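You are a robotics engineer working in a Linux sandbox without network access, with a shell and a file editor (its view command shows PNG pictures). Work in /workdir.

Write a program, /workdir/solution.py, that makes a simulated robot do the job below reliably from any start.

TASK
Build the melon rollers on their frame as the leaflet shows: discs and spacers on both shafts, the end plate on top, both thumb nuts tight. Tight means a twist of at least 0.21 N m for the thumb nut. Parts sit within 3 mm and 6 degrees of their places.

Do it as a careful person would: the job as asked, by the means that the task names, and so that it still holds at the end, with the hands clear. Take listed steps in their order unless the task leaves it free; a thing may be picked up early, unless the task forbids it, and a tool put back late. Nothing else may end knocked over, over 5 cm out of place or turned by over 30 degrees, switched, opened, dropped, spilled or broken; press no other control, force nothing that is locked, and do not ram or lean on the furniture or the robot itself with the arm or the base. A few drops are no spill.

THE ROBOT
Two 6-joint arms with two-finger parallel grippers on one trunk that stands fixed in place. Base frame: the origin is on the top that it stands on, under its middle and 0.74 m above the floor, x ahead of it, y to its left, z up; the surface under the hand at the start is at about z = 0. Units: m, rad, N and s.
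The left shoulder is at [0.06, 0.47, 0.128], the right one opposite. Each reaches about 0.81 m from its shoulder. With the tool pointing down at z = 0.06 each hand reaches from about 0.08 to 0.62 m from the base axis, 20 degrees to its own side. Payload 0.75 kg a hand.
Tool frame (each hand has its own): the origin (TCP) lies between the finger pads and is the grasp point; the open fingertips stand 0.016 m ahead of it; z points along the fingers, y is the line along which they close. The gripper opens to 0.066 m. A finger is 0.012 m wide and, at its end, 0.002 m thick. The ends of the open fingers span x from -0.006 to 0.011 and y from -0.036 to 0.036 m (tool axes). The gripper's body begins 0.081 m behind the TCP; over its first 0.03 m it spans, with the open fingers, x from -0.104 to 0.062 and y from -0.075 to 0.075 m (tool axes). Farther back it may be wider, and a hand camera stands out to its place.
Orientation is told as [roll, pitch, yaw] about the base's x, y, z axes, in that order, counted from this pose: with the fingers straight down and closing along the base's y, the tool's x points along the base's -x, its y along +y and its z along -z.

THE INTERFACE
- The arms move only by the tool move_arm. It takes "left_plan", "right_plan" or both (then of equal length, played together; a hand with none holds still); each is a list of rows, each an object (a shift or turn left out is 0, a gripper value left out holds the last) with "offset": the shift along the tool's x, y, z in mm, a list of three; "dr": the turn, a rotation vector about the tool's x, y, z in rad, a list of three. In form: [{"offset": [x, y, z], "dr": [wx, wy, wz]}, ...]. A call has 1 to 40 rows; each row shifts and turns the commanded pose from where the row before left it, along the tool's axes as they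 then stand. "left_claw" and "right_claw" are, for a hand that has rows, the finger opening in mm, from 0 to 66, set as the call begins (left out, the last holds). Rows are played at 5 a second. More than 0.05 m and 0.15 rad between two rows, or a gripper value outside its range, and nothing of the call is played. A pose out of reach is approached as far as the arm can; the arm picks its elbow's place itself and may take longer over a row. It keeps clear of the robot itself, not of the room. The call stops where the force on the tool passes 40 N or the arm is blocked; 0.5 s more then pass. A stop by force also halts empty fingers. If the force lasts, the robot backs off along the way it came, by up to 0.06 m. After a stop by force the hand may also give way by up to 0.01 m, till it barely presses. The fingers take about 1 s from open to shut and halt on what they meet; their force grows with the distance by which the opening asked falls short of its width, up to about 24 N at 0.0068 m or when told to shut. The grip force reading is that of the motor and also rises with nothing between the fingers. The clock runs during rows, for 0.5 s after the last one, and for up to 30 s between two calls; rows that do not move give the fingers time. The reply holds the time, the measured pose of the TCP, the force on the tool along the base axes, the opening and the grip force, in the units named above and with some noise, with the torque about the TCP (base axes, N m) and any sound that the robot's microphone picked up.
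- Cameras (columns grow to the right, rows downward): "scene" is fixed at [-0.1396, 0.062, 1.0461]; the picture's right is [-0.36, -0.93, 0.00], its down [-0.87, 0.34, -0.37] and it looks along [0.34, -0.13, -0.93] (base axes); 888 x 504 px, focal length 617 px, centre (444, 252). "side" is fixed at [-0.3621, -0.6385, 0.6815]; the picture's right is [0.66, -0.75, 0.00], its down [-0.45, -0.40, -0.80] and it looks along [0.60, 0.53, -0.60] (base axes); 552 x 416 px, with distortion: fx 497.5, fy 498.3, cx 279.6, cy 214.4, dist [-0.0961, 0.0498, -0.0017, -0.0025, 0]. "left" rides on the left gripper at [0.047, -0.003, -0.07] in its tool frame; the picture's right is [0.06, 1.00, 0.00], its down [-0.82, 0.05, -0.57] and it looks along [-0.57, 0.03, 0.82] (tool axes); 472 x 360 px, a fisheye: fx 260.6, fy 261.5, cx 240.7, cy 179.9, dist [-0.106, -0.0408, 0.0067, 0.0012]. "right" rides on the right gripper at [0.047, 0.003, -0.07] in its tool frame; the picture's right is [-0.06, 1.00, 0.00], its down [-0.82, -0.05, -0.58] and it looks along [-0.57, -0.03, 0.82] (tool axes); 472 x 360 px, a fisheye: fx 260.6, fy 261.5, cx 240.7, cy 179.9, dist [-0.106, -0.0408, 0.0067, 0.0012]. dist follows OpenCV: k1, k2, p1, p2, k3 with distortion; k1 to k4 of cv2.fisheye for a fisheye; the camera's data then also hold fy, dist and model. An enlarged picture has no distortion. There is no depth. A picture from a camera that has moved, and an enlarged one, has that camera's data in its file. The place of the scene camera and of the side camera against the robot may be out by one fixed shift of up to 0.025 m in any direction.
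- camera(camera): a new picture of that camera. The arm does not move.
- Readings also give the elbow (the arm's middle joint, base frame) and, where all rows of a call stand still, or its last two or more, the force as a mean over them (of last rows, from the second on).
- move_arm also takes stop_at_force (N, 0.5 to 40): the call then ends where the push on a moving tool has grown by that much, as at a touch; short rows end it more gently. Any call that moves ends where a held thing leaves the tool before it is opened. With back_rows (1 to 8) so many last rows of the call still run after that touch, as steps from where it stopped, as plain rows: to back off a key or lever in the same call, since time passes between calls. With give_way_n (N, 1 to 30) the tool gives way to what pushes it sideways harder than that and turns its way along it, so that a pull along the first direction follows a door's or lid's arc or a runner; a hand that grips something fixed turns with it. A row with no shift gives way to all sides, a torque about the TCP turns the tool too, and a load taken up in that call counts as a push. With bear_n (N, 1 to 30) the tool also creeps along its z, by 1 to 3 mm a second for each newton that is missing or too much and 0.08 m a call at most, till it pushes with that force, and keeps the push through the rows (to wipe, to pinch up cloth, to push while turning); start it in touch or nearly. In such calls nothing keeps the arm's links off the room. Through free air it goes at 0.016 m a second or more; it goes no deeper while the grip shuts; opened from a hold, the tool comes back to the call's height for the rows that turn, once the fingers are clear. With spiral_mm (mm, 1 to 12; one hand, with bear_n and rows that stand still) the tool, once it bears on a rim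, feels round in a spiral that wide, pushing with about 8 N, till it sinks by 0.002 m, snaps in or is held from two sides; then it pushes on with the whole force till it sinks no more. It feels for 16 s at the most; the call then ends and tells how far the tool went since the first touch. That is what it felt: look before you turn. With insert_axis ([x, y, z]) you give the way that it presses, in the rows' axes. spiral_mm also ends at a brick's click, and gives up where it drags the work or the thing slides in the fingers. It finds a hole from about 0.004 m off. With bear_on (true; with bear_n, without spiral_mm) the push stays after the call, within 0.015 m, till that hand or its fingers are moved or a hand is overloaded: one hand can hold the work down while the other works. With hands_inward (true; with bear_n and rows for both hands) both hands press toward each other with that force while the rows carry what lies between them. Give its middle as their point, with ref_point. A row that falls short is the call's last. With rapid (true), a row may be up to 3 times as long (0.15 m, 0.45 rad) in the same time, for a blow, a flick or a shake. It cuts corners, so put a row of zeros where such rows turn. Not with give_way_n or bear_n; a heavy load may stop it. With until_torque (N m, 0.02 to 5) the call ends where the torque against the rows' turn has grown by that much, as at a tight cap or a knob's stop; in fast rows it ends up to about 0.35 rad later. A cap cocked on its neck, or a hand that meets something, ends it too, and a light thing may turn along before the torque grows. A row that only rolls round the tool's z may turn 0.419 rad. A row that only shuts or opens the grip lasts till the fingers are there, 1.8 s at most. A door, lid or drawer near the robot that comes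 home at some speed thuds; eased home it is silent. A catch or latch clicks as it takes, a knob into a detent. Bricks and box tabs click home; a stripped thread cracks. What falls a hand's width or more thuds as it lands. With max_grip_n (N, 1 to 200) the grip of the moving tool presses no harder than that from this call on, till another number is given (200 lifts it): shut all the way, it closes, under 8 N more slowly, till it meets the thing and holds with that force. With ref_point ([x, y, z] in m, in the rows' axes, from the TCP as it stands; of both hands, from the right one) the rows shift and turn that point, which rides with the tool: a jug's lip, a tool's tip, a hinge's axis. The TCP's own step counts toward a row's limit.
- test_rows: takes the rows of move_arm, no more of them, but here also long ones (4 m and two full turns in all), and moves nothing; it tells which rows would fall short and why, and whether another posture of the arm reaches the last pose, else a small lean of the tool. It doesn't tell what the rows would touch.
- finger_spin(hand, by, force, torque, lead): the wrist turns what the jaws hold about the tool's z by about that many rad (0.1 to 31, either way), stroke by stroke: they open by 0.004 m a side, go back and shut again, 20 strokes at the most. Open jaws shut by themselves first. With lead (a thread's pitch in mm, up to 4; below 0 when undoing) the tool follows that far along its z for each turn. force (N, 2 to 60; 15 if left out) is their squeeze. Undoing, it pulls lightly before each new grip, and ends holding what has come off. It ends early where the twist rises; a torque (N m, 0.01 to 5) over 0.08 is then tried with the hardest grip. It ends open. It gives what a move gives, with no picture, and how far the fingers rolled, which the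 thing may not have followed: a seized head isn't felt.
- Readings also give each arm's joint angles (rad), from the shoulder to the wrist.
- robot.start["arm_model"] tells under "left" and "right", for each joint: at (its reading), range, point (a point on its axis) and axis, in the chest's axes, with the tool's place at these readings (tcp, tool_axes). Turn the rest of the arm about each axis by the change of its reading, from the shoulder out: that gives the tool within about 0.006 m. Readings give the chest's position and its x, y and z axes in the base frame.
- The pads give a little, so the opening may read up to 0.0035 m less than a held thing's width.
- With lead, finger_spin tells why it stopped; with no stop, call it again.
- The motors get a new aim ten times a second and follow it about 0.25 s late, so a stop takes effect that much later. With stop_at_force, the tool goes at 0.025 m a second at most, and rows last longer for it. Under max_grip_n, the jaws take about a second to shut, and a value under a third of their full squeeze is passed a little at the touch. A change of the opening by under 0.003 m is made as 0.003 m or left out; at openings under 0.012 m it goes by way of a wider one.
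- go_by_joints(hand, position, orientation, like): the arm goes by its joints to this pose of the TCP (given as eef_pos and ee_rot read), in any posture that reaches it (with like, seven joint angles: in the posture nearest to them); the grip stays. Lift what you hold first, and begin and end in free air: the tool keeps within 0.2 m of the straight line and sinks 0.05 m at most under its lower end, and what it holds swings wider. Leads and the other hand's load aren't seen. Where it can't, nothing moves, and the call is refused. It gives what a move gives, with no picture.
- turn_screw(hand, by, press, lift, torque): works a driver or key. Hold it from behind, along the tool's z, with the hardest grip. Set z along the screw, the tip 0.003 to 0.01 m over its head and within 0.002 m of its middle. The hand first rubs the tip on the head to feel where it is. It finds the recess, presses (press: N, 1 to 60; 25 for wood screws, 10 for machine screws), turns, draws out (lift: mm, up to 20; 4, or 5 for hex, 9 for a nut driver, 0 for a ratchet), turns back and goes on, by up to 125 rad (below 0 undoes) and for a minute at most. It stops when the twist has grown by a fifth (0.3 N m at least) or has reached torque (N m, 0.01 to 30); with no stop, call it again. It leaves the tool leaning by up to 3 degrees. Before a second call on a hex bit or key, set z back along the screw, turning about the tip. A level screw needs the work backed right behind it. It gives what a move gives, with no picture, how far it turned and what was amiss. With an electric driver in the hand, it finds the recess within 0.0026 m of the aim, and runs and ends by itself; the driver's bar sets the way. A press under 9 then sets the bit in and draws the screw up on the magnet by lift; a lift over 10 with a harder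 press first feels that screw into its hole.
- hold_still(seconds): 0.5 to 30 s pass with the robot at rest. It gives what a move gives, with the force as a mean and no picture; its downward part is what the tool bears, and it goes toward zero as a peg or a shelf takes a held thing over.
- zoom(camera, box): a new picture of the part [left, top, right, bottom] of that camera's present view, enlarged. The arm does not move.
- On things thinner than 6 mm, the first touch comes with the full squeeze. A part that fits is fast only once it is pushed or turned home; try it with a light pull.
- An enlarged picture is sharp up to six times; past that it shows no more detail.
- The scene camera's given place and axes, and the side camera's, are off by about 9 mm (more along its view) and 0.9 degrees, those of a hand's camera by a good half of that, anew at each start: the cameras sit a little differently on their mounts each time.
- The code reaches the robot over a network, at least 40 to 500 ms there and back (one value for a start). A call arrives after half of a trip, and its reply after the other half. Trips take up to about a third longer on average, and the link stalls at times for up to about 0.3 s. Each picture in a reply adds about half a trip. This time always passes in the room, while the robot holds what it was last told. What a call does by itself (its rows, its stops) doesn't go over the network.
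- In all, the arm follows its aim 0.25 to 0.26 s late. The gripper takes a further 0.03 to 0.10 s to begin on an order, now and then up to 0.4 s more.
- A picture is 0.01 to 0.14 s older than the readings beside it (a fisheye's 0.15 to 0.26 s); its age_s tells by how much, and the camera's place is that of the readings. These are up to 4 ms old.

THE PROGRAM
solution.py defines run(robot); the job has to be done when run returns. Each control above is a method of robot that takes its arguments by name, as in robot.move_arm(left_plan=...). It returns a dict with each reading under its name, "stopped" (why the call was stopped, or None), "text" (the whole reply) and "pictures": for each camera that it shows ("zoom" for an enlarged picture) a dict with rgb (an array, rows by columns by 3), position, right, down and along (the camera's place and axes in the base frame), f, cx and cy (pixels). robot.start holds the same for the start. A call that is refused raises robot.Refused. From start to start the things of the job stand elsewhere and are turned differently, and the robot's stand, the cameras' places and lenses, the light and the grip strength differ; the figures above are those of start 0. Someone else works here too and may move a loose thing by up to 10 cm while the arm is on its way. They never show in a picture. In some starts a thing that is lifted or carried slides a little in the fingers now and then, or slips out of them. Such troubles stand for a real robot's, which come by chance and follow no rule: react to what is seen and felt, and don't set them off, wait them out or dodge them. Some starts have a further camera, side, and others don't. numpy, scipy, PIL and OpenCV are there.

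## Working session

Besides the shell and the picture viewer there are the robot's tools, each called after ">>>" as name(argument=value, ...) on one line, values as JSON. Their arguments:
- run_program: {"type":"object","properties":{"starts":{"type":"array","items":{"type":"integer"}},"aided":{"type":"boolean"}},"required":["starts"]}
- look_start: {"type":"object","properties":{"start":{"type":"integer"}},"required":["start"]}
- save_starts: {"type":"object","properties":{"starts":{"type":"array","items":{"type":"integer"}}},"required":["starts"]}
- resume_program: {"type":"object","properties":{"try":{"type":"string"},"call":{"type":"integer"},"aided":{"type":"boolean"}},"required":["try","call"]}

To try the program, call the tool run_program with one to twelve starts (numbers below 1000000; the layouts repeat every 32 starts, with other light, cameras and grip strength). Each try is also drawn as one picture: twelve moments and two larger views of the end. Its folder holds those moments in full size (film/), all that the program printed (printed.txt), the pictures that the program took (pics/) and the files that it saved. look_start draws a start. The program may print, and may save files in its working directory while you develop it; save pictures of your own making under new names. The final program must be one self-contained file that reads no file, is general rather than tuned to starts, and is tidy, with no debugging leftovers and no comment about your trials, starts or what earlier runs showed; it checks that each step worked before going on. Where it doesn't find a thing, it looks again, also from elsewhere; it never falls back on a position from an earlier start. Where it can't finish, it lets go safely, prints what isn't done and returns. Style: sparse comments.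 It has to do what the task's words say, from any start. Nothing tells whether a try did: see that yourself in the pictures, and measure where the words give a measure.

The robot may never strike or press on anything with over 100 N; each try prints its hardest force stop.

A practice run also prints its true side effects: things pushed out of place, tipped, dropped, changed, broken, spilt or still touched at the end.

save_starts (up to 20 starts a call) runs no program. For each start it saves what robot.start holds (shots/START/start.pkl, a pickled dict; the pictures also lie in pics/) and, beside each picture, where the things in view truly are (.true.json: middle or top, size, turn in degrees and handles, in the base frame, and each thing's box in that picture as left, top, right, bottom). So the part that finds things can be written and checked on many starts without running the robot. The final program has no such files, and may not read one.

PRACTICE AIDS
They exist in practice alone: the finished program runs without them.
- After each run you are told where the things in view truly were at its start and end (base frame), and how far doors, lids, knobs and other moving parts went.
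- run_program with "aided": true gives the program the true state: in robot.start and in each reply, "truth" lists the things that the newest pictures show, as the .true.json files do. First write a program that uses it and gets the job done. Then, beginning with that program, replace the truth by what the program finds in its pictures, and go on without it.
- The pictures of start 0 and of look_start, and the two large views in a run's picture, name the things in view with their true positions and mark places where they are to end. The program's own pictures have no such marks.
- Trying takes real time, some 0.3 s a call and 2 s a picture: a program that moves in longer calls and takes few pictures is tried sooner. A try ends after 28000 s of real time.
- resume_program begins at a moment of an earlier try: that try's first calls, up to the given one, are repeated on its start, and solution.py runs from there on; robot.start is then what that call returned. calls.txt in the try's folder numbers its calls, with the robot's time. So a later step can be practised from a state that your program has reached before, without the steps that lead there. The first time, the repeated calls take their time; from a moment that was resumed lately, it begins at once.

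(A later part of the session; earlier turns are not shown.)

```bash
cd /workdir && cat dev/p_see.py && cat dev/p_cal.py
```

```text
Shape = namedtuple('Shape', 'radius height hole chamfer profile')


def round_shape(*sizes):
    """Sizes in mm; the profile holds the (radius, depth) corners that can form the silhouette."""
    return Shape(*(np.array(size) * MM for size in sizes))


def roller(r, h=17):
    return round_shape(r, h, 6.35, 1, [(r - 1.6, 0), (r, 2.1), (r, h - 2.2), (r - 1.6, h)])


SHAPES = {
    'large disc': roller(26), 'medium disc': roller(22), 'small disc': roller(18), 'spacer': roller(13, 20),
    'thumb nut': round_shape(15, 17, 4.2, 0, [(14, 0), (14.8, 1.5), (14.8, 11), (8, 11.01), (8, 17)]),
    'end plate': round_shape(28, 12, 4.7, 0, [(28, 0), (28, 12)]),
}
# How a gripped disc's radius changes along the tool's axes.
SQUASH = np.array([.3, -1.38, 0]) * MM
PLATE_END, SPAN = .078, .044
BASE_TOP, SHOULDER_TOP, PLATE_TOP, STUB_TOP = .012, .136, .148, .160
JIG = (.0995, .042)


def ring(radius, count, centre=(0, 0, 0)):
    angle = np.arange(count) * 2 * np.pi / count
    out = np.stack([np.cos(angle), np.sin(angle), 0 * angle], -1)
    return out * radius + centre, out


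def tumbled_outline(kind, eye):
    """Points and tangents of a round part's rims, flanks and knurl, less what the part itself hides."""
    shape, edges = SHAPES[kind], []
    for radius, depth in [*shape.profile, (shape.hole + shape.chamfer, 0), (shape.hole + shape.chamfer, shape.height)]:
        points, out = ring(radius, 32, -depth * UP)
        edges.append((points, np.cross(UP, out)))
    for (radius, top), (other, bottom) in zip(shape.profile, shape.profile[1:]):
        spread = np.linspace(-1, 1, 7 if kind == 'thumb nut' and top < .005 else 2) * (radius == other)
        for angle in heading(eye) + spread * np.arccos(min(radius / norm(eye[:2]), 1)) if spread.any() else []:
            points = radius * rz(angle)[:, 0] - np.arange(top + MM, bottom, 2 * MM)[:, None] * UP
            edges.append((points, points * 0 + UP))
    points, tangents = (np.vstack(part) for part in zip(*edges))
    sight = points[:, None] + unit(eye - points)[:, None] * np.geomspace(.0004, .05, 30)[:, None]
    solid = np.interp(-sight[..., 2], shape.profile[:, 1], shape.profile[:, 0], 0, 0)
    shown = (norm(sight[..., :2]) > solid - .0001).all(1)
    return points[shown], tangents[shown]


def outline(kind, eye, state):
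    """Points and tangents of the edges seen from the eye; the origin is the middle of the top."""
    if state == 'fallen':
        return tumbled_outline(kind, eye)
    if kind in ('stub', 'stub in plate'):
        radius, depth = (.006, STUB_TOP - SHOULDER_TOP + .0004) if kind == 'stub' else (.0047, STUB_TOP - PLATE_TOP)
        foot, out = ring(radius, 32, -depth * UP)
        shown = norm((foot + (eye - foot) * depth / (eye[2] + depth))[:, :2]) > .0042
        edges = [ring(.00297, 40), (foot[shown], out[shown])]
    elif kind == 'end plate':
        shape = SHAPES[kind]
        edges = [ring(shape.hole, 20, (side * SPAN, 0, 0)) for side in (-1, 1)]
        for out in ring(1, 4)[1]:
            half, along = np.array([PLATE_END, shape.radius, 0]), np.cross(UP, out)
            points = half * (out + np.linspace(-.9, .9, 12 + 8 * round(abs(out[1])))[:, None] * along)
            edges.append((points, points * 0 + out))
            if (eye - half * out) @ out > .2 * eye[2]:
                edges.append((points[::2] - shape.height * UP, points[::2] * 0 + out))
    else:
        shape = SHAPES[kind]
        rim, out = ring(shape.radius, 56)
        slope = ((eye - rim) * out).sum(1) / eye[2]
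        corner = shape.profile[np.argmax(shape.profile[:, 0] + shape.profile[:, 1] * slope[:, None], 1)]
        free = abs(out[:, 1]) < (.88 if state == 'held' else 2)
        near = free & (slope > .15)
        edges = [((out * corner[:, :1] - UP * corner[:, 1:])[free], out[free]),
                 (out[near] * shape.profile[0, 0], out[near])]
        if state != 'stacked':
            edges.append(ring(shape.hole, 28, -shape.chamfer * UP))
        if state == 'held' and shape.chamfer:
            bore, out = ring(shape.hole, 56, (shape.chamfer - shape.height) * UP)
            edges.append((bore[out[:, 0] > .8], out[out[:, 0] > .8]))
        if state == 'held' and 'disc' in kind:
            edges = [(points * (1 + SQUASH / shape.radius), out) for points, out in edges]
    points, out = (np.vstack(part) for part in zip(*edges))
    return points, np.cross(UP, out)


def sample(image, uv):
    flat = np.clip(uv, -9, 9999).astype(np.float32).reshape(-1, uv.shape[-2], 2)
    values = cv2.remap(image, flat, None, cv2.INTER_LINEAR)
    return values.reshape(uv.shape[:-1] + image.shape[2:])


class Picture:
    """A pinhole picture; t and R place its camera in the base frame."""

    def __init__(self, data, camera, state='loose'):
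        self.camera, self.state = camera, state
        self.f, self.centre = data['f'], np.array([data['cx'], data['cy']]) - .5
        self.t, self.R = self.told = camera_pose(data)
        self.rgb = cv2.GaussianBlur(data['rgb'].astype(np.float32), (0, 0), .7)
        self.find_edges()

    def find_edges(self):
        gx, gy = (cv2.Sobel(self.rgb, -1, *d, scale=.125) for d in ((1, 0), (0, 1)))
        xx, xy, yy = (gx * gx).sum(2), (gx * gy).sum(2), (gy * gy).sum(2)
        self.noise = max(np.median(xx + yy), .1) ** .5
        self.edges = np.dstack([xx - yy, 2 * xy]) / (xx + yy + (2.5 * self.noise) ** 2)[..., None]

    def without_shadows(self, near):
        """A copy that keeps only the sharp edges, for finding a part in any attitude."""
        other, scale = copy(self), self.f / norm(near - self.t)
        other.state, other.rgb = 'fallen', self.rgb - cv2.GaussianBlur(self.rgb, (0, 0), max(.8 * MM * scale, 1.5))
        other.find_edges()
        other.edges = cv2.GaussianBlur(other.edges, (0, 0), .3 * MM * scale)
        return other

    def pixels(self, points):
        x = (points - self.t) @ self.R
        return x[..., :2] / np.maximum(x[..., 2:], 1e-3) * self.f + self.centre

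    def rays(self, uv):
        xy = (uv - self.centre) / self.f
        return unit(np.concatenate([xy, np.ones_like(xy[..., :1])], -1))

    def at_level(self, p, z):
        """The point at this height that is seen where p is."""
        return self.t + (p - self.t) * (z - self.t[2]) / (p[2] - self.t[2])

    def shows(self, points, margin=2):
        uv = self.pixels(points)
        return ((uv > margin) & (uv < np.array(self.rgb.shape[1::-1]) - 1 - margin)).all(-1)

    def drawn(self, kind, p, R):
        """The outline at this pose: offsets from p, pixels, and normals in the picture."""
        points, tangents = outline(kind, (self.t - p) @ R, self.state)
        points = points @ R.T
        uv = self.pixels(p + points)
        along = unit(self.pixels(p + points + tangents @ R.T * 1e-4) - uv)
        return points, uv, along[:, ::-1] * [1, -1]

    def match(self, kind, p, R, shifts=np.zeros((1, 3))):
        """How well (0 to 1) the picture's edges run along the outline, for each shift."""
        points, _, n = self.drawn(kind, p, R)
        seen = sample(self.edges, self.pixels(p + shifts[:, None] + points))
        return (seen * np.c_[n[:, 0] ** 2 - n[:, 1] ** 2, 2 * n[:, 0] * n[:, 1]]).sum(2).mean(1)

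    def fit(self, kind, p, R, slack, reach=2 * MM):
        """Draws the outline onto the nearest edges. The slack is the doubt in the six degrees of freedom."""
        moved, prior = np.zeros(6), np.array(slack) ** -2
        scale = self.f / ((p - self.t) @ self.R[:, 2])
        for width in np.maximum(reach * scale * np.array([1, .6, .35, .2, .1, .1]), 1.2):
            points, uv, n = self.drawn(kind, p, R)
            steps = np.arange(-int(4 * width) - 1, int(4 * width) + 2) / 2
            across = uv[:, None] + n[:, None] * steps[:, None]
            rise = norm(sample(self.rgb, across + .7 * n[:, None]) - sample(self.rgb, across - .7 * n[:, None]))
            peak = (rise[:, 1:-1] >= rise[:, :-2]) & (rise[:, 1:-1] > rise[:, 2:])
            merit = peak * (rise ** .7 * np.exp(-.5 * (steps / width) ** 2))[:, 1:-1]
            k, i = merit.argmax(1), np.arange(len(uv))
            a, b, c = rise[i, k], rise[i, k + 1], rise[i, k + 2]
            miss = steps[k + 1] + .25 * np.clip((a - c) / np.minimum(a - 2 * b + c, -1e-6), -1, 1)
            worth = peak[i, k] * self.shows(p + points) * b ** 2 / (b ** 2 + (5 * self.noise) ** 2)
            x = (p + points - self.t) @ self.R
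            pull = np.c_[n, -(n * x[:, :2]).sum(1) / x[:, 2]] @ self.R.T * self.f / x[:, 2:]
            J, step = np.c_[pull, np.cross(points, pull)], np.zeros(6)
            for spread in (width, .6 * width, .4 * width):
                weight = worth / (1 + ((miss - J @ step) / spread) ** 2) / 2
                step = np.linalg.solve(J.T * weight @ J + np.diag(prior), J.T * weight @ miss - moved * prior)
            p, R, moved = p + step[:3], rv(step[3:]) @ R, moved + step
        aligned = (sample(self.edges, uv) * np.c_[n[:, 0] ** 2 - n[:, 1] ** 2, 2 * n[:, 0] * n[:, 1]]).sum(1)
        return p, R, np.mean(np.maximum(aligned, 0) / (1 + (miss / max(1.2, .4 * MM * scale)) ** 4) * (worth > 0))


Part = namedtuple('Part', 'kind p yaw score tilt', defaults=[0])
ON_TABLE = [3 * MM, 3 * MM, 3 * MM, .02, .02, .1]
FINGERTIPS = np.array([[.0079, -.0333, .016], [.0079, .0333, .016]])


def axis_of(part):
    return rz(part.yaw) @ ry(part.tilt) @ UP


def plane(height, step):
    x, y = np.meshgrid(np.arange(-.18, .68, step), np.arange(-.62, .62, step), indexing='ij')
    return np.stack([x, y, 0 * x + height], -1)


def well_seen(picture, points):
    d = points - picture.t
    return picture.shows(points) & (-d[..., 2] > .55 * norm(d)) & (picture.f > 380 * (d @ picture.R[:, 2]))


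def chroma(rgb):
    logs = np.log(rgb + 8)
    return logs[..., [0, 2]] - logs[..., 1:2]


def table_colour(pictures):
    points = plane(0, .01)[10:60, 15:-15]
    colours = np.vstack([sample(p.rgb, p.pixels(points))[well_seen(p, points)] for p in pictures])
    return np.median(colours[colours.max(1) > .6 * np.percentile(colours.max(1), 75)], 0)


def colour_round(picture, p, radius=.0105):
    return np.median(sample(picture.rgb, picture.pixels(ring(radius, 24, p)[0])), 0)


def kinds_by_colour(picture, top, table):
    red, blue = chroma(colour_round(picture, top)) - chroma(table)
    if blue > .6 and red < -.4:
        return ['large disc']
    if red > .25 and blue < -.25:
        return ['medium disc']
    if red < -.5:
        return ['small disc']
    return ['spacer', 'thumb nut']


def locate(picture, kind, p, R, reach, slack):
    """Searches round p in the part's own plane, then fits."""
    step = np.clip(1.5 * ((p - picture.t) @ picture.R[:, 2]) / picture.f, reach / 50, MM)
    x, y = np.meshgrid(*[np.arange(-reach, reach + step / 2, step)] * 2)
    grid = np.c_[x.ravel(), y.ravel()] @ R.T[:2]
    return picture.fit(kind, p + grid[picture.match(kind, p, R, grid).argmax()], R, slack,
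                       .4 * MM if 'stub' in kind else 2 * MM)


def find_parts(picture, table, slack=ON_TABLE):
    """Every part has a dark hole: tries the outlines at each one."""
    points = plane(.016, 1.5 * MM)
    light = np.log(sample(picture.rgb, picture.pixels(points)).max(2) + 5)
    light = cv2.GaussianBlur(light, (0, 0), .8)
    around = np.min([np.roll(light, np.int32(np.round(d[:2])), (0, 1)) for d in ring(6.3, 12)[0]], 0)
    depth = around - light
    spots = points[(depth > .15) & (depth == ndi.maximum_filter(depth, 9))]
    found, holes = [], []
    for spot in spots[well_seen(picture, spots)]:
        kinds, fits = kinds_by_colour(picture, spot, table), []
        for kind in kinds:
            p, _, score = locate(picture, kind, picture.at_level(spot, SHAPES[kind].height), np.eye(3), 4 * MM, slack)
            fits.append(Part(kind, p, 0, score))
        if len(kinds) > 1:
            holes.append(picture.at_level(spot, SHAPES['end plate'].height))
            # Spacers are lighter than the table; drawings on the leaflet have no table round them.
            ground = colour_round(picture, at_height(spot, 0), .03)
            bias = .1 if colour_round(picture, spot).max() > 1.1 * ground.max() else -.1
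            fits = [fits[0] if fits[0].score + bias > fits[1].score else fits[1]]
            if fits[0].score < .62 and norm(chroma(ground) - chroma(table)) > .1:
                continue
        found += fits
    for a, b in combinations(holes, 2):
        if abs(norm(a - b) - 2 * SPAN) < 5 * MM:
            p, R, score = locate(picture, 'end plate', (a + b) / 2, rz(heading(a - b)), 3 * MM, slack)
            found.append(Part('end plate', p, heading(R[:, 0]), score))
    return [part for part in found if part.score > .45]


def attitudes(kind):
    """Each way in which a round part can rest: yaw, tilt, axes, and its top as seen from under its rim's middle."""
    profile, nut = SHAPES[kind].profile, kind == 'thumb nut'
    turns = [(yaw, tilt) for tilt in [90, 41][:1 + nut] for yaw in range(0, 180 + 180 * nut, 12)]
    for yaw, tilt in np.radians([(0, 0), (0, 180)][:1 + nut] + turns):
        R = rz(yaw) @ ry(tilt)
        yield yaw, tilt, R, at_height(R[:, 2] * profile[1:3, 1].mean(), max(profile @ [np.sin(tilt), np.cos(tilt)]))


def find_fallen(pictures, kind, near, laid):
    """The place and attitude, close to the point, in which the part fits all pictures best, if it is there."""
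    near, shifts = at_height(near, 0), np.stack(np.mgrid[-15:16, -15:16, :1], -1).reshape(-1, 3) * MM
    pictures, fits = [picture.without_shadows(near) for picture in pictures], []
    for yaw, tilt, R, top in attitudes(kind):
        scores = np.array([picture.match(kind, near + top, R, shifts) for picture in pictures])
        scores = ndi.maximum_filter(scores.reshape(-1, 31, 31), (1, 3, 3)).mean(0).ravel()
        p = near + shifts[scores == scores.max()].mean(0)
        fits.append(Part(kind, at_height(p, SHAPES[kind].height), yaw, scores.max(), tilt))
    # A nut's hub shows only faintly: the way in which the part was laid down settles a close call.
    part = max(fits, key=lambda part: part.score * (1.2 if part.tilt > 3 else 1 + .15 * axis_of(part) @ laid))
    face = np.vstack([ring(radius * MM, 40, at_height(part.p, .014))[0] for radius in range(2, 16)])
    detail = min(sample(norm(p.edges), p.pixels(face)).mean() - np.median(norm(p.edges)) for p in pictures)
    note('fallen', kind, [(round(np.degrees(t)), max((round(float(f.score), 2), round(np.degrees(f.yaw))) for f in fits if f.tilt == t)) for t in {f.tilt for f in fits}], part.p * 1e3, round(detail, 2))  # DEV
    return part if part.score > .1 and detail > .06 else None


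def find_strays(pictures, free, near):
    """Small patches of sharp edges on the free parts of the table, the likeliest first."""
    points = plane(.014, 2 * MM)
    layers = np.ma.array([sample(norm(p.without_shadows(near).edges), p.pixels(points)) for p in pictures],
                         mask=[~well_seen(p, points) for p in pictures])
    edges = np.ma.median(layers, 0).filled(0)
    edges = np.where(free(points), np.maximum(edges - np.median(edges[edges > 0]), 0), 0)
    patch = cv2.GaussianBlur(edges, (0, 0), 4)
    patch -= np.mean([np.roll(patch, np.int32(d[:2]), (0, 1)) for d in ring(18, 12)[0]], 0) * 2
    peaks = (patch > .03) & (patch == ndi.maximum_filter(patch, 21))
    note('strays', sorted(((round(float(v), 2), (p[:2] * 1e3).round().astype(int).tolist()) for v, p in zip(patch[peaks], points[peaks])), reverse=True)[:6])  # DEV
    return points[peaks][np.argsort(-patch[peaks] / (.1 + norm(points[peaks] - at_height(near, 0))))]


def find_frame(pictures, tables):
    """Middle and heading of the frame, from its two black brackets in a top view made of all pictures."""
    step = 2 * MM
    points = plane(BASE_TOP, step)
    layers = np.ma.array([np.log(sample(p.rgb, p.pixels(points)).max(2) / table.max() + .05)
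                          for p, table in zip(pictures, tables)], mask=[~well_seen(p, points) for p in pictures])
    light = np.minimum(np.ma.median(layers, 0).filled(0), 0).astype(np.float32)
    offsets = np.stack(np.mgrid[-62:63, -62:63, :1], -1)[:, :, 0] * step
    between_arms = (points[..., 0] > .06) & (points[..., 0] < .45) & (abs(points[..., 1]) < .25)

    def mean(mask):
        return cv2.filter2D(light, -1, (mask / mask.sum()).astype(np.float32))

    def best(yaw):
        signed, across, _ = np.moveaxis(offsets @ rz(yaw), -1, 0)
        along, across = abs(signed), abs(across)
        black = (along < JIG[0]) & (across < JIG[1]) & (along > .056) & ((along > PLATE_END) | (across > .028))
        near = (along < JIG[0] + .012) & (across < JIG[1] + .012) & (along > .04) & ~black
        score = np.min([mean(near & half) - mean(black & half) for half in (signed < 0, signed > 0)], 0) * between_arms
        return score.max(), points.reshape(-1, 3)[score.argmax()], yaw

    yaw = max(map(best, np.radians(np.arange(0, 180, 6))), key=lambda b: b[0])[2]
    score, centre, yaw = max(map(best, yaw + np.radians(np.arange(-3, 4))), key=lambda b: b[0])
    note('frame', score, centre, np.degrees(yaw))  # DEV
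    return (centre, yaw) if score > .3 else None


def fingertips(pictures):
    """Camera rays to the inner corners of the open fingertips, which are dark in every picture."""
    light = cv2.resize(np.max([p.rgb.max(2) for p in pictures], 0), None, fx=4, fy=4, interpolation=cv2.INTER_CUBIC)
    dark = light < cv2.threshold(np.uint8(np.clip(light, 0, 255)), 0, 255, cv2.THRESH_OTSU)[0] * .8
    labels, tips = ndi.label(dark)[0], []
    for side, half in zip((-1, 1), np.hsplit(labels, 2)):
        v, u = np.nonzero(labels == np.bincount(half[half > 0]).argmax())
        reach = -side * u - 1.2 * v
        tips.append(np.c_[u, v][reach > reach.max() - 1.5].mean(0))
    return pictures[0].rays((np.array(tips) + .5) / 4 - .5)


def cluster(parts, gate):
    """Groups sightings of the same thing; returns lists of indices."""
    groups = []
    for i, part in enumerate(parts):
        gaps = [norm((np.median([parts[j].p for j in g], 0) - part.p)[:2]) if parts[g[0]].kind == part.kind else 9
                for g in groups]
        if gaps and min(gaps) < gate:
            groups[np.argmin(gaps)].append(i)
        else:
            groups.append([i])
    return groups


def calibrate(arms, views, colours):
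    """Bundle adjustment of joint offsets and camera mounts on the discs. Returns the scene camera's pose."""
    names = ['scene'] + [arm.name for arm in arms]
    tips = [fingertips(views[arm.name]) for arm in arms]
    joints = [np.array([arm.joints_behind(p) for p in views[arm.name]]) for arm in arms]
    pictures = [p for name in names for p in views[name]]
    tables = [colours[name] for name in names for _ in views[name]]
    doubt = np.r_[[.012] * 3, [.015] * 3, ([.015, .015, .015, .06, .025, .05] + [.006] * 3 + [.007] * 3) * 2]
    height, (t0, R0) = SHAPES['large disc'].height, pictures[0].told

    def poses(x):
        count = len(views['scene'])
        ts, Rs = [np.tile(t0 + x[:3], (count, 1))], [np.tile(rv(x[3:6]) @ R0, (count, 1, 1))]
        for arm, q, y in zip(arms, joints, x[6:30].reshape(2, 12)):
            arm.offsets, arm.mount = y[:6], (arm.told_mount[0] + y[6:9], rv(y[9:]) @ arm.told_mount[1])
            t, R = arm.camera(q)
            ts.append(t)
            Rs.append(R)
        return np.vstack(ts), np.vstack(Rs)

    def misses(x):
        t, R = poses(x)
        marks = np.c_[x[30:].reshape(-1, 2), np.full(len(groups), height)]
        discs = (unit(np.einsum('ni,nij->nj', marks[mark] - t[view], R[view])) - rays[used]) / .0015
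        fingers = [(unit((FINGERTIPS - arm.mount[0]) @ arm.mount[1]) - tip) / .0015 for arm, tip in zip(arms, tips)]
        return np.r_[(discs / (1 + norm(discs)[:, None] ** 2 / 6) ** power).ravel(), np.ravel(fingers), x[:30] / doubt]

    x = np.zeros(30)
    for gate, power, slack in ((.055, .25, .01), (.025, .35, None), (.012, .35, .003), (.008, .35, None)):
        if slack:
            seen = [(k, part) for k, p in enumerate(pictures)
                    for part in find_parts(p, tables[k], [slack] * 3 + [6 * slack] * 3) if 'disc' in part.kind]
            index = np.array([k for k, _ in seen])
            rays = np.array([unit(part.p - pictures[k].t) @ pictures[k].R for k, part in seen])
        t, R = poses(x)
        ways = np.einsum('nij,nj->ni', R[index], rays)
        spots = t[index] + ways * (height - t[index, 2:]) / ways[:, 2:]
        groups = [g for g in cluster([part._replace(p=p) for (_, part), p in zip(seen, spots)], gate) if len(g) > 2]
        used, mark = np.concatenate(groups), np.repeat(np.arange(len(groups)), [len(g) for g in groups])
        view = index[used]
        x = least_squares(misses, np.r_[x[:30], np.ravel([np.median(spots[g, :2], 0) for g in groups])],
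                          x_scale='jac', max_nfev=40).x
        for picture, t, R in zip(pictures, *poses(x)):
            picture.t, picture.R = t, R
        note('cal', len(used), len(groups), np.degrees(x[6:12]).round(1), np.degrees(x[18:24]).round(1), np.median(norm(misses(x)[:3 * len(used)].reshape(-1, 3))).round(2)) if gate < .01 else 0  # DEV
    return pictures[0].t, pictures[0].R
```

```bash
cd /workdir && cat dev/p_arm.py; ls runs/043_start21028; cat runs/043_start21028/printed.txt; cat tmp/v2.py; cat dev/env.py; cat dev/dbg.py; cat dev/mk.sh
```

```text
"""Builds the melon rollers: maps the table from pictures, fits each part by sight and tightens both nuts."""
from collections import namedtuple
from contextlib import suppress
from copy import copy
from itertools import combinations

import cv2
import numpy as np
from scipy import ndimage as ndi
from scipy.optimize import least_squares
from scipy.spatial.transform import Rotation

MM = 1e-3
UP = np.array([0., 0, 1])
DOWN = np.diag([-1., 1, -1])
# The arm's links (the upper one is cranked by BEND) and the joint ranges that are used.
UPPER, BEND, FORE, HAND = .306, .1957, .3, .1997
LIMITS = np.array([[-2.9, 2.9], [-1.7, 1.15], [.5, 2.95], [-1.4, 1.4], [.4, 2.08], [-2.85, 2.85]])


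class Setback(Exception):
    """A step went wrong; the job looks again and retries."""


class Barred(Setback):
    """The hand could not get there."""


class Caught(Setback):
    """The held part rests on an edge."""


class Stuck(Exception):
    """The job cannot go on."""


def first(items):
    return items[0]


def last(items):
    return items[-1]


def rv(v):
    return Rotation.from_rotvec(v).as_matrix()


def logr(R):
    return Rotation.from_matrix(R).as_rotvec()


def rz(a):
    return rv(np.multiply.outer(a, UP))


def ry(a):
    return rv(np.multiply.outer(a, [0., 1, 0]))


def norm(v):
    return np.linalg.norm(v, axis=-1)


def unit(v):
    return v / (norm(v)[..., None] + 1e-12)


def wrap(a, period=2 * np.pi):
    return (a + period / 2) % period - period / 2


def heading(v):
    return np.arctan2(v[..., 1], v[..., 0])


def at_height(p, z):
    return p * [1, 1, 0] + z * UP


def tr(R):
    return np.swapaxes(R, -1, -2)


def camera_pose(data):
    u, _, v = np.linalg.svd(np.array([data['right'], data['down'], data['along']]).T)
    return np.array(data['position'], float), u @ v


def fk(shoulder, q):
    a, b, e, r, p, w = np.moveaxis(q, -1, 0)
    R = rz(a) @ ry(b + e) @ rz(r) @ ry(p) @ rz(w)
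    h = UPPER * np.sin(b + BEND) + FORE * np.sin(b + e)
    v = UPPER * np.cos(b + BEND) + FORE * np.cos(b + e)
    return shoulder + np.stack([h * np.cos(a), h * np.sin(a), v], -1) + HAND * R[..., 2], R


def ik(shoulder, p, R):
    d = p - HAND * R[..., 2] - shoulder
    a = np.arctan2(d[..., 1], d[..., 0])
    bend = np.arccos(np.clip((norm(d) ** 2 - UPPER ** 2 - FORE ** 2) / (2 * UPPER * FORE), -1, 1))
    b = np.arctan2(norm(d[..., :2]), d[..., 2]) - np.arctan2(FORE * np.sin(bend), UPPER + FORE * np.cos(bend))
    W = tr(rz(a) @ ry(b + bend)) @ R
    return np.stack([a, b - BEND, bend + BEND, np.arctan2(W[..., 1, 2], W[..., 0, 2]),
                     np.arccos(np.clip(W[..., 2, 2], -1, 1)), np.arctan2(W[..., 2, 1], -W[..., 2, 0])], -1)


def gravity(q):
    """Rough gravity torques (N m) on shoulder and elbow."""
    elbow = 3.7 * np.sin(q[..., 1] + q[..., 2]) + .5 * np.sin(q[..., 1] + q[..., 2] + q[..., 4])
    return elbow + 6 * np.sin(q[..., 1] + BEND), elbow


class Arm:
    """One arm. Poses are true ones: the readings corrected by the joint offsets found from pictures."""

    def __init__(self, robot, name):
        self.robot, self.name = robot, name
        start = robot.start
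        self.shoulder = np.array(start['chest position']) + start['arm_model'][name]['point'][1]
        self.offsets = np.zeros(6)
        self.lens = start['pictures'][name]
        self.held, self.lean, self.axis = None, 0., None
        self.adrift = self.creeping = False
        self.read(start)
        (p, R), (t, C) = self.pose, camera_pose(start['pictures'][name])
        self.mount = self.told_mount = (t - p) @ R, R.T @ C
        self.lag = np.zeros((6, 2))
        self.lag_cov = np.tile(np.diag([.005, .003]) ** 2, (6, 1, 1))
        self.cmd = fk(self.shoulder, self.q + self.lead(self.q, 0))

    def read(self, reply):
        self.reply = reply
        R = Rotation.from_euler('xyz', reply[self.name + '_ee_rot']).as_matrix() @ DOWN
        self.q = ik(self.shoulder, np.array(reply[self.name + '_eef_pos']), R)
        self.width = reply[self.name + '_gripper_width']
        self.force = np.array(reply[self.name + '_contact_force'])  # DEV

    @property
    def pose(self):
        return fk(self.shoulder, self.q + self.offsets)

    def joints_behind(self, picture):
        t, C = picture.told
        R = C @ self.told_mount[1].T
        return ik(self.shoulder, t - R @ self.told_mount[0], R)

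    def camera(self, q):
        p, R = fk(self.shoulder, q + self.offsets)
        return p + R @ self.mount[0], R @ self.mount[1]

    def box(self, points):
        """The part of the hand's fisheye picture that shows the points."""
        (t, C), lens = self.camera(self.q), self.lens
        x = unit((points - t) @ C)
        angle = np.arccos(x[:, 2:])
        bent = angle * np.polyval(np.r_[lens['dist'][::-1], 1], angle ** 2)
        uv = unit(x[:, :2]) * bent * [lens['f'], lens['fy']] + [lens['cx'], lens['cy']]
        size = np.array(lens['rgb'].shape[1::-1])
        low = np.clip(uv.min(0), 0, size - 60)
        return np.r_[low, np.clip(uv.max(0), low + 60, size)].round().astype(int).tolist()

    def joints(self, p, R):
        return ik(self.shoulder, np.asarray(p, float), R) - self.offsets

    def lead(self, q, way):
        """How far the command must lead the joints to overcome sag and friction."""
        shoulder, elbow = gravity(q)
        sag, friction = np.zeros(q.shape), np.zeros(q.shape) + [.003, .007, .007, .002, .004, .004]
        sag[..., 1], sag[..., 2] = -.0028 * shoulder, -.001 * elbow
        friction[..., 1] += .0016 * abs(shoulder)
        return sag + self.lag[:, 0] + way * np.maximum(friction + self.lag[:, 1], 0)

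    def learn(self, goal, way, travel):
        for j in range(6):
            P = self.lag_cov[j]
            P += np.diag([.001 ** 2 + (.004 * min(travel, 1)) ** 2, .0004 ** 2 + (.001 * min(travel, 1)) ** 2])
            if abs(way[j]) > .5:
                H = np.array([1, way[j]])
                gain = P @ H / (H @ P @ H + .0012 ** 2)
                self.lag[j] += gain * np.clip(goal[j] - self.q[j], -.02, .02)
                P -= np.outer(gain, H @ P)
        self.lag[:, 1] = np.clip(self.lag[:, 1], -.005, .008)

    def send(self, rows, end, claw=None, **options):
        """Plays rows that leave the command at the given pose. Returns why the call stopped, if it did."""
        if claw is not None:
            options[self.name + '_claw'] = float(np.clip(claw / MM, 0, 66))
        self.read(self.robot.move_arm(**{self.name + '_plan': rows}, **options))
        stopped = self.reply['stopped']
        self.cmd, self.creeping = fk(self.shoulder, self.q) if stopped else end, True
        if any('out of reach' in key for key in self.reply):
            self.adrift = True
            raise Barred('the hand fell short')
        if stopped and not ('until_torque' in options and 'torque grew' in stopped):
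            self.adrift = 'now the measured' not in stopped
            raise (Setback if 'left the tool' in stopped else Barred)(stopped)
        return stopped

    def settle(self):
        if self.creeping:
            self.read(self.robot.hold_still(seconds=.5))
            self.creeping = False

    def rebase(self):
        """Makes the commanded pose known again after a stop."""
        p, R = fk(self.shoulder, self.q)
        angles = Rotation.from_matrix(R @ DOWN).as_euler('xyz')
        self.adrift = False
        self.read(self.robot.go_by_joints(hand=self.name, position=p.tolist(), orientation=angles.tolist(),
                                          like=list(self.reply[self.name + '_joint angles'])))
        self.cmd = p, R

    def rows(self, poses):
        rows, (p0, R0) = [], self.cmd
        for p, R in poses:
            n = int(max(norm(p - p0) / .0495, norm(logr(R0.T @ R)) / .148)) + 1
            turn, shift = logr(R0.T @ R) / n, (p - p0) / n
            for _ in range(n):
                row = {'offset': (R0.T @ shift / MM).tolist(), 'dr': turn.tolist()}
                p0, R0 = p0 + shift, R0 @ rv(turn)
                rows.append((row, (p0, R0)))
        return rows

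    def follow(self, path, claw=None, free=True):
        """Leads the joints along the path, with the friction fed forward."""
        path = np.array(path)
        steps = np.diff(np.vstack([self.q, path]), axis=0)
        ways = np.clip(steps * len(path) ** .5 / .0015, -1, 1)
        aims = list(path + self.lead(path, ways))
        rows = self.rows([fk(self.shoulder, q) for q in aims + [aims[-1], path[-1] + self.lead(path[-1], 0)]])
        for i in range(0, len(rows), 40):
            self.send([row for row, _ in rows[i:i + 40]], rows[i:i + 40][-1][1], claw)
        if free and abs(path[-1] - self.q).max() > .08:
            self.adrift = True
            raise Setback('the hand did not arrive')
        if free:
            self.learn(path[-1], ways[-1], abs(steps).sum(0).max())

    def sweep(self, q, claw=None):
        """Moves all joints evenly, but keeps the tool from sinking below the lower end of its way."""
        change, start, end = q - self.q, self.pose[0], fk(self.shoulder, q + self.offsets)[0]
        n = int(max(abs(change[[0, 3, 4, 5]]).max() / .13 + 2 * abs(change[0]), norm(end - start) / .04)) + 2
        p, R = fk(self.shoulder, self.q + self.offsets + np.r_[.4, np.arange(1, n), n - .4, n][:, None] / n * change)
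        note('dip', round((min(start[2], end[2]) - p[:, 2].min()) * 1e3)) if p[:, 2].min() < min(start[2], end[2]) - .005 else 0  # DEV
        p[:, 2] = np.maximum(p[:, 2], min(start[2], end[2]))
        self.follow(self.joints(p, R), claw)

    def line(self, p, R, step=.04):
        """Joint path that takes the TCP straight to the pose."""
        p0, R0 = self.pose
        turn = logr(R0.T @ R)
        n = int(max(norm(p - p0) / step, norm(turn) / .13)) + 1
        s = np.arange(1, n + 1)[:, None] / n
        if n > 3:
            s = np.r_[[[.4 / n]], s[:-1], [[1 - .4 / n]], [[1]]]
        return self.joints(p0 + s * (p - p0), R0 @ rv(s * turn))

    def go(self, p, R, step=.04, within=None, free=True):
        self.follow(self.line(p, R, step), free=free)
        for _ in range(4 if within else 0):
            if norm((self.pose[0] - p) * [1, 1, .4]) < within:
                break
            self.follow([self.joints(p, R)], free=free)

    def check(self, p, R):
        rows = [row for row, _ in self.rows([fk(self.shoulder, q) for q in self.line(p, R)])]
        if self.name + ' hand would fall short' in self.robot.test_rows(**{self.name + '_plan': rows}):
            raise Barred('the hand would fall short')

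    def let_down(self):
        """Sinks until the hand or its load meets something."""
        p, R = self.cmd
        rows = self.rows([(p - UP * max(self.pose[0][2] - .02, 0), R)])
        with suppress(Barred):
            self.send([row for row, _ in rows], rows[-1][1], stop_at_force=18)

    def grip(self, width):
        self.send([{'offset': [0, 0, 0]}] * 2, self.cmd, width)

    def roll(self, angle, step=.4, lead=0., **options):
        """Turns the last joint alone; the tool advances by the lead in each full turn."""
        n, (p, R) = int(abs(angle) / step) + 1, self.cmd
        advance = lead * angle / (2 * np.pi)
        return self.send([{'offset': [0, 0, advance / n / MM], 'dr': [0, 0, angle / n]}] * n,
                         (p + advance * R[:, 2], R @ rz(angle)), **options)
calls.txt
film
film.png
pics
printed.txt
solution.py
Stopped: a fallen thumb nut could not be stood up. Not done: thumb nut (shaft 1), thumb nut (shaft 2)
exec(open('/workdir/dev/env.py').read())
d=glob.glob(f'/workdir/runs/{sys.argv[1]}*')[0]; calls=list(map(int,sys.argv[2:]))
class J: dir=d
def raw(call):
    zs=[int(l.split()[0]) for l in open(d+'/calls.txt') if l.split()[-1]=='zoom']; fs=sorted(glob.glob(d+'/pics/*zoom.png'),key=lambda f:int(f.split('/')[-1].split('_')[0]))
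    return cv2.imread(fs[zs.index(call)-len(zs)+len(fs)])[...,::-1].copy()
grid([raw(c) for c in calls],min(3,len(calls)),'tmp/a.png',(420,420),calls)
import sys,os,pickle,glob,json,time
sys.path.insert(0,'/workdir/dev')
from an import load,grid,truth
def note(*a): print(*a)
for f in ('p_arm','p_see','p_cal','p_plan','p_job'):
    if os.path.exists(f'/workdir/dev/{f}.py'): exec(compile(open(f'/workdir/dev/{f}.py').read(),f,'exec'))
np.set_printoptions(linewidth=200,suppress=True,precision=2)
def overlay(P,items,size=400,pad=1.25):
    uv=np.vstack([P.drawn(*i)[1] for i in items]); c=(uv.min(0)+uv.max(0))/2; h=max((uv.max(0)-uv.min(0)).max()/2*pad,10); k=size/2/h
    M=np.array([[k,0,size/2-k*c[0]],[0,k,size/2-k*c[1]]]); im=cv2.warpAffine(P.rgb,M,(size,size),flags=cv2.INTER_CUBIC)
    im=np.clip(im*min(200/np.percentile(im,97),2.5),0,255).astype(np.uint8)
    for u in uv@M[:,:2].T+M[:,2]: cv2.circle(im,tuple(np.int32(u*16)),16,(255,0,255),-1,cv2.LINE_AA,4)
    return im
class Fake: pass
def job_of(run,k=0):
    d=glob.glob(f'/workdir/runs/{run}*')[0]; f=sorted(glob.glob(d+'/state*.pkl'))[k]
    s=pickle.load(open(f,'rb')); r=Fake(); r.start=s['start']; job=Job(r); job.dir=d
    job.todo, job.scene, job.colours = s['todo'], s['scene'], s['colours']
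    for a, e in zip(job.arms, s['arms']): a.__dict__.update(e)
    job.table.__dict__.update(s['table'], arms=job.arms, parts=[Part(*p) for p in s['table']['parts']])
    return job
def pic_of(job,call,state='loose',name=None):
    zs=[int(l.split()[0]) for l in open(job.dir+'/calls.txt') if l.split()[-1]=='zoom']; fs=sorted(glob.glob(job.dir+'/pics/*zoom.png'),key=lambda f:int(f.split('/')[-1].split('_')[0]))
    f=fs[zs.index(call)-len(zs)+len(fs)][:-4]; d=json.load(open(f+'.json')); d['rgb']=cv2.imread(f+'.png')[...,::-1].copy()
    d={k:(np.array(v) if isinstance(v,list) else v) for k,v in d.items()}
    P=Picture(d,'?',state)
    best=min(job.arms,key=lambda a:abs(a.joints_behind(P)[3]+a.offsets[3])) if name is None else job.arms[name=='right']; P.camera=best.name; P.arm=best; P.q=best.joints_behind(P); P.t,P.R=best.camera(P.q); P.raw=d['rgb']
    return P
def lines(job,tag): return [l.split() for l in open(job.dir+'/log.txt') if l.split()[1]==tag]
def arm_at(job,call): return [[w for w in l if w in ('left','right')][0] for l in lines(job,'pick') if int(l[0])<call][-1]


import pickle, os, io, sys
np.set_printoptions(linewidth=200, suppress=True, precision=1)
LOGF = open('log.txt', 'w')
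BRIEF = []
RESUME = None
CALLS = [0]
SEEN = set()
class Proxy:
    def __init__(self, robot):
        self._r = robot
        self.start = robot.start
        if RESUME:
            self.state = pickle.load(open(RESUME, 'rb')); self.start = self.state['start']; CALLS[0] = self.state['call']
        self.Refused = robot.Refused
    def __getattr__(self, name):
        f = getattr(self._r, name)
        def g(**k):
            CALLS[0] += 1
            r = f(**k)
            if isinstance(r, dict):
                odd = {key: str(v)[:150] for key, v in r.items() if key not in self.start and key not in ('stopped', 'text', 'pictures') and (key not in SEEN or 'sound' in key or 'hear' in key)}
                SEEN.update(odd)
                if odd: note('keys', odd)
                if any(w in r['text'] for w in ('thud', 'crack', 'click', 'sound')): note('sound', r['text'][-150:].replace('\n', ' '))
            return r
        return g
def note(*a):
    print(CALLS[0], *a, file=LOGF, flush=True)
    if a[0] in ('SETBACK', 'sound', 'noticed'): BRIEF.append(' '.join(map(str, a))[:80])
def save(job):
    if job.scene is None: return
    note('STEP', len(STEPS) - len(job.todo), job.todo[0], max(a.reply['time'] for a in job.arms))
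    start = dict(job.robot.start); start['pictures'] = {n: dict(p, rgb=np.zeros(p['rgb'].shape[:2] + (0,))) for n, p in start['pictures'].items()}
    state = dict(start=start, call=CALLS[0], todo=job.todo, scene=job.scene, colours=job.colours,
                 arms=[{k: v for k, v in a.__dict__.items() if k not in ('robot', 'lens', 'reply')} for a in job.arms],
                 table=dict({k: v for k, v in job.table.__dict__.items() if k != 'robot'}, arms=None, refused=[], jig=tuple(job.table.jig), parts=[tuple(p) for p in job.table.parts]))
    try: pickle.dump(state, open('state%02d.pkl' % (len(STEPS) - len(job.todo)), 'wb'))
    except Exception as e: note('SETBACK pickle', e)
def restore(job):
    if not RESUME: return
    s = job.robot.state
    job.todo, job.scene, job.colours = s['todo'], s['scene'], s['colours']
    for a, d in zip(job.arms, s['arms']): a.__dict__.update(d)
    job.table.__dict__.update(s['table'], arms=job.arms, parts=[Part(*p) for p in s['table']['parts']])
def finish(job):
    print('time', max(a.reply['time'] for a in job.arms), 'left', len(job.todo), '|'.join(BRIEF)[-700:])
cd /workdir/dev; cat p_arm.py p_see.py p_cal.py p_plan.py p_job.py dbg.py > ../solution.py
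if [ -n "$1" ]; then echo "RESUME = '$(ls -d /workdir/runs/$1*)/state$2.pkl'" >> ../solution.py; python -c "import pickle,glob;print('call',pickle.load(open(glob.glob('/workdir/runs/$1*/state$2.pkl')[0],'rb'))['call'])"; fi
if [ -n "$3" ]; then echo "$3" >> ../solution.py; fi
python -c "compile(open('/workdir/solution.py').read(),'s','exec')"
```

View /workdir/runs/043_start21028/film.png

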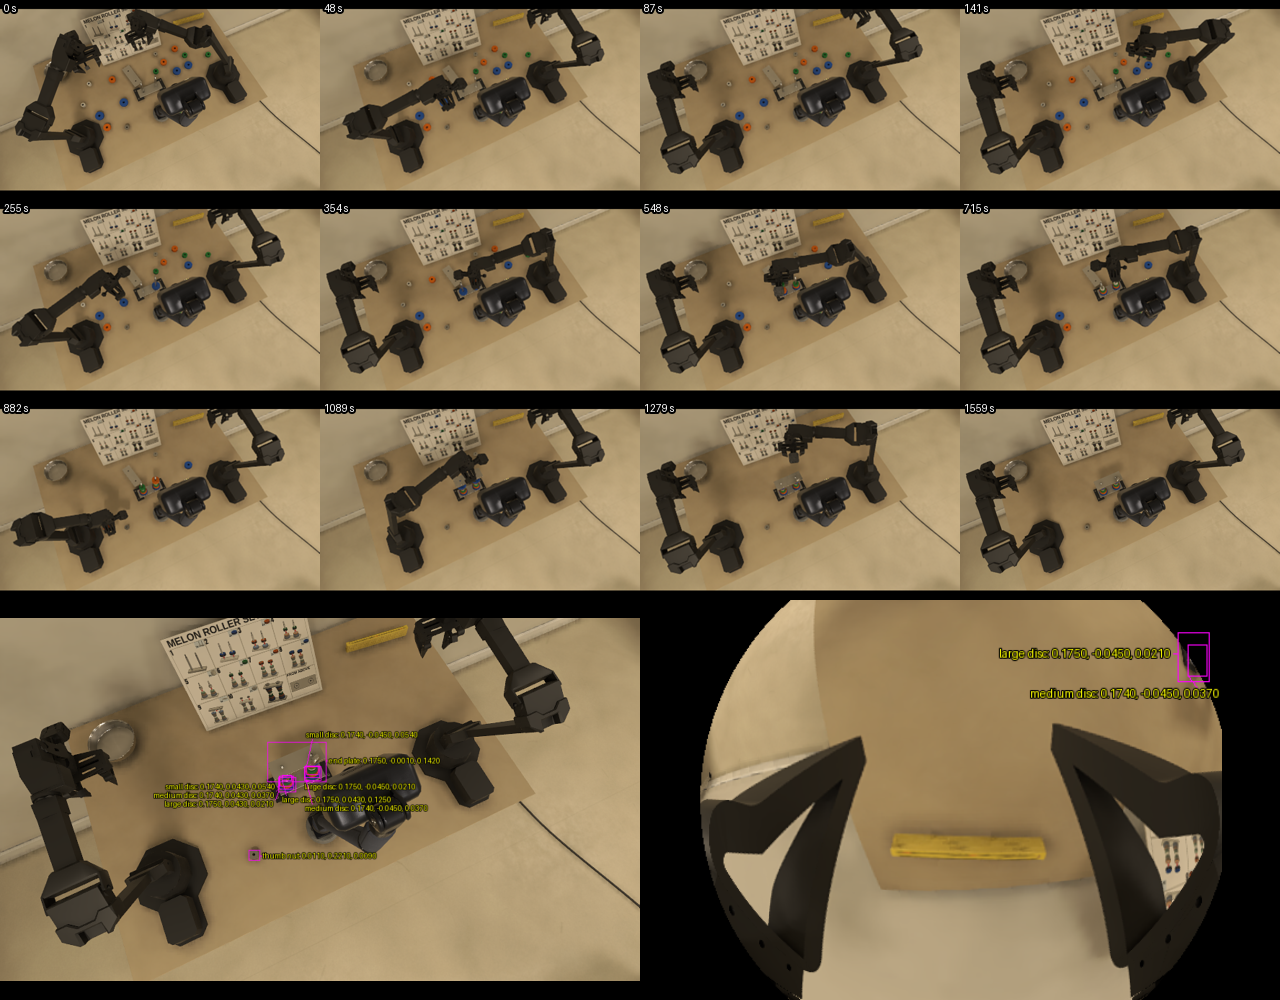

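```bash
cd /workdir && awk '$1>=660' runs/043_start21028/calls.txt | awk '{printf "%s:%s ", $1, $NF} END {print ""}'; ls runs/043_start21028/film; tail -3 runs/043_start21028/calls.txt
```

```text
660:move_arm 661:zoom 662:zoom 663:zoom 664:zoom 665:move_arm 666:hold_still 667:zoom 668:move_arm 669:hold_still 670:zoom 671:move_arm 672:hold_still 673:zoom 674:move_arm 675:hold_still 676:zoom 677:move_arm 678:hold_still 679:zoom 680:move_arm 681:hold_still 682:zoom 683:move_arm 684:hold_still 685:zoom 686:move_arm 687:hold_still 688:zoom 689:move_arm 690:hold_still 691:zoom 692:move_arm 693:move_arm 694:move_arm 695:hold_still 696:zoom 697:move_arm 698:hold_still 699:zoom 700:move_arm 701:hold_still 702:zoom 703:move_arm 704:zoom 705:zoom 706:zoom 707:zoom 708:move_arm 709:hold_still 710:zoom 711:move_arm 712:hold_still 713:zoom 714:move_arm 715:hold_still 716:zoom 717:move_arm 718:hold_still 719:zoom 720:move_arm 721:hold_still 722:zoom 723:move_arm 724:hold_still 725:zoom 726:move_arm 727:hold_still 728:zoom 729:move_arm 730:hold_still 731:zoom 732:move_arm 733:hold_still 734:zoom 735:move_arm 736:hold_still 737:zoom 738:move_arm 739:hold_still 740:zoom 741:move_arm 742:hold_still 743:zoom 744:move_arm 745:move_arm 746:hold_still 747:zoom 748:move_arm 749:hold_still 750:zoom 751:move_arm 752:hold_still 753:zoom 754:move_arm 755:hold_still 756:zoom 757:move_arm 758:hold_still 759:zoom 760:move_arm 761:hold_still 762:zoom 763:move_arm 764:hold_still 765:zoom 766:move_arm 767:hold_still 768:zoom 769:move_arm 770:hold_still 771:zoom 772:move_arm 773:hold_still 774:zoom 775:move_arm 776:hold_still 777:zoom 778:move_arm 779:hold_still 780:zoom 781:move_arm 782:move_arm 783:move_arm 784:move_arm 785:hold_still 786:zoom 787:move_arm 788:move_arm 789:move_arm 790:hold_still 791:zoom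 792:move_arm 793:hold_still 794:zoom 795:move_arm 796:hold_still 797:zoom 798:move_arm 799:hold_still 800:zoom 801:move_arm 802:hold_still 803:zoom 804:move_arm 805:move_arm 806:hold_still 807:zoom 808:move_arm 809:move_arm 810:hold_still 811:zoom 812:move_arm 813:hold_still 814:zoom 815:move_arm 
00_0s.png
01_48s.png
02_87s.png
03_141s.png
04_255s.png
05_354s.png
06_548s.png
07_715s.png
08_882s.png
09_1089s.png
10_1279s.png
11_1559s.png
813 1552.3 s hold_still
814 1552.6 s zoom
815 1558.9 s move_arm
```

```bash
cd /workdir && awk '$1>=625 && $1<=664' runs/043_start21028/calls.txt | awk '{printf "%s:%s:%s ", $1,$2,$NF} END {print ""}'; python tmp/v2.py 043_start21028 786 791 794 797 800 803 807 811 814
```

```text
625:1141.6:move_arm 626:1142.8:hold_still 627:1143.1:zoom 628:1143.7:zoom 629:1145.5:move_arm 630:1147.9:move_arm 631:1149.2:move_arm 632:1151.7:move_arm 633:1153.5:move_arm 634:1155.1:move_arm 635:1156.5:move_arm 636:1157.9:move_arm 637:1160.3:move_arm 638:1162.3:move_arm 639:1164.3:move_arm 640:1165.8:move_arm 641:1167.7:move_arm 642:1169.0:hold_still 643:1169.3:zoom 644:1173.5:move_arm 645:1174.8:hold_still 646:1175.0:zoom 647:1179.2:move_arm 648:1180.5:hold_still 649:1180.8:zoom 650:1189.8:move_arm 651:1191.1:hold_still 652:1191.4:zoom 653:1194.1:move_arm 654:1195.4:hold_still 655:1195.6:zoom 656:1203.2:move_arm 657:1204.5:hold_still 658:1204.7:zoom 659:1213.7:move_arm 660:1215.3:move_arm 661:1215.5:zoom 662:1216.0:zoom 663:1216.5:zoom 664:1217.0:zoom 
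```

View /workdir/tmp/a.png

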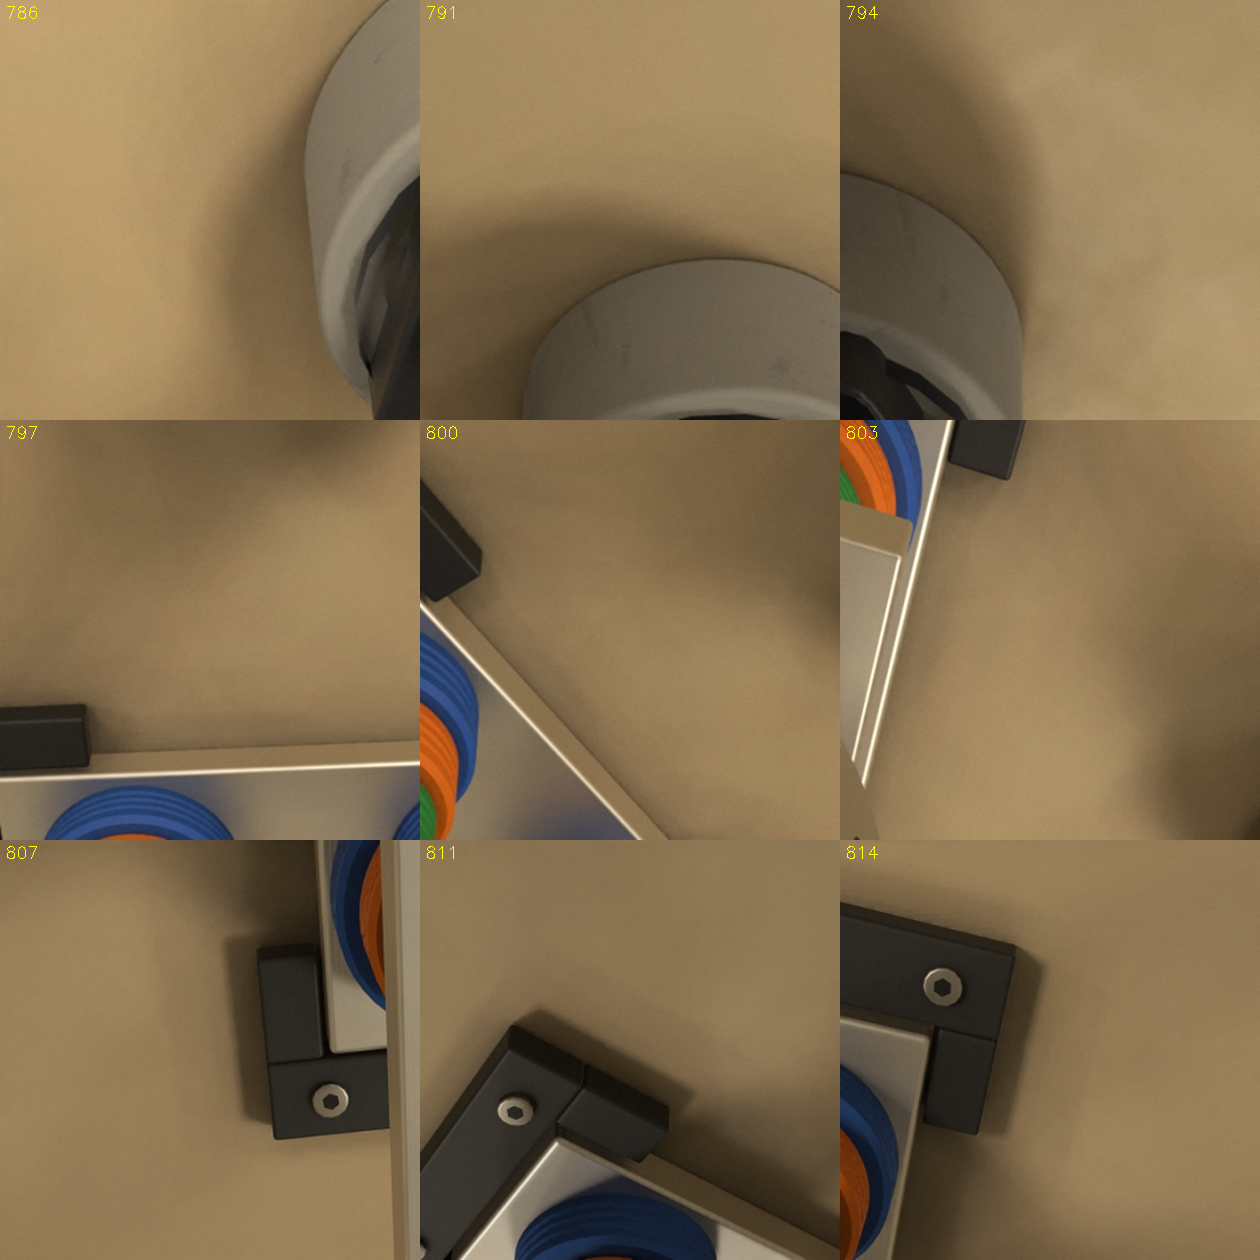

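```bash
cd /workdir && awk '$1>=595 && $1<=625' runs/043_start21028/calls.txt | awk '{printf "%s:%s:%s ", $1,$2,$NF} END {print ""}'; python tmp/v2.py 043_start21028 627 628 643 646 649 652 655 658 661
```

```text
595:1084.2:move_arm 596:1088.6:move_arm 597:1089.8:hold_still 598:1090.1:zoom 599:1091.9:move_arm 600:1093.3:move_arm 601:1094.7:move_arm 602:1096.0:move_arm 603:1097.4:move_arm 604:1100.0:move_arm 605:1102.4:move_arm 606:1104.7:move_arm 607:1106.2:move_arm 608:1108.2:move_arm 609:1109.5:hold_still 610:1109.8:zoom 611:1114.5:move_arm 612:1118.0:move_arm 613:1119.3:hold_still 614:1119.6:zoom 615:1120.2:test_rows 616:1122.6:move_arm 617:1124.0:hold_still 618:1124.2:zoom 619:1125.8:move_arm 620:1127.2:move_arm 621:1129.0:move_arm 622:1130.4:move_arm 623:1132.0:move_arm 624:1134.8:move_arm 625:1141.6:move_arm 
```

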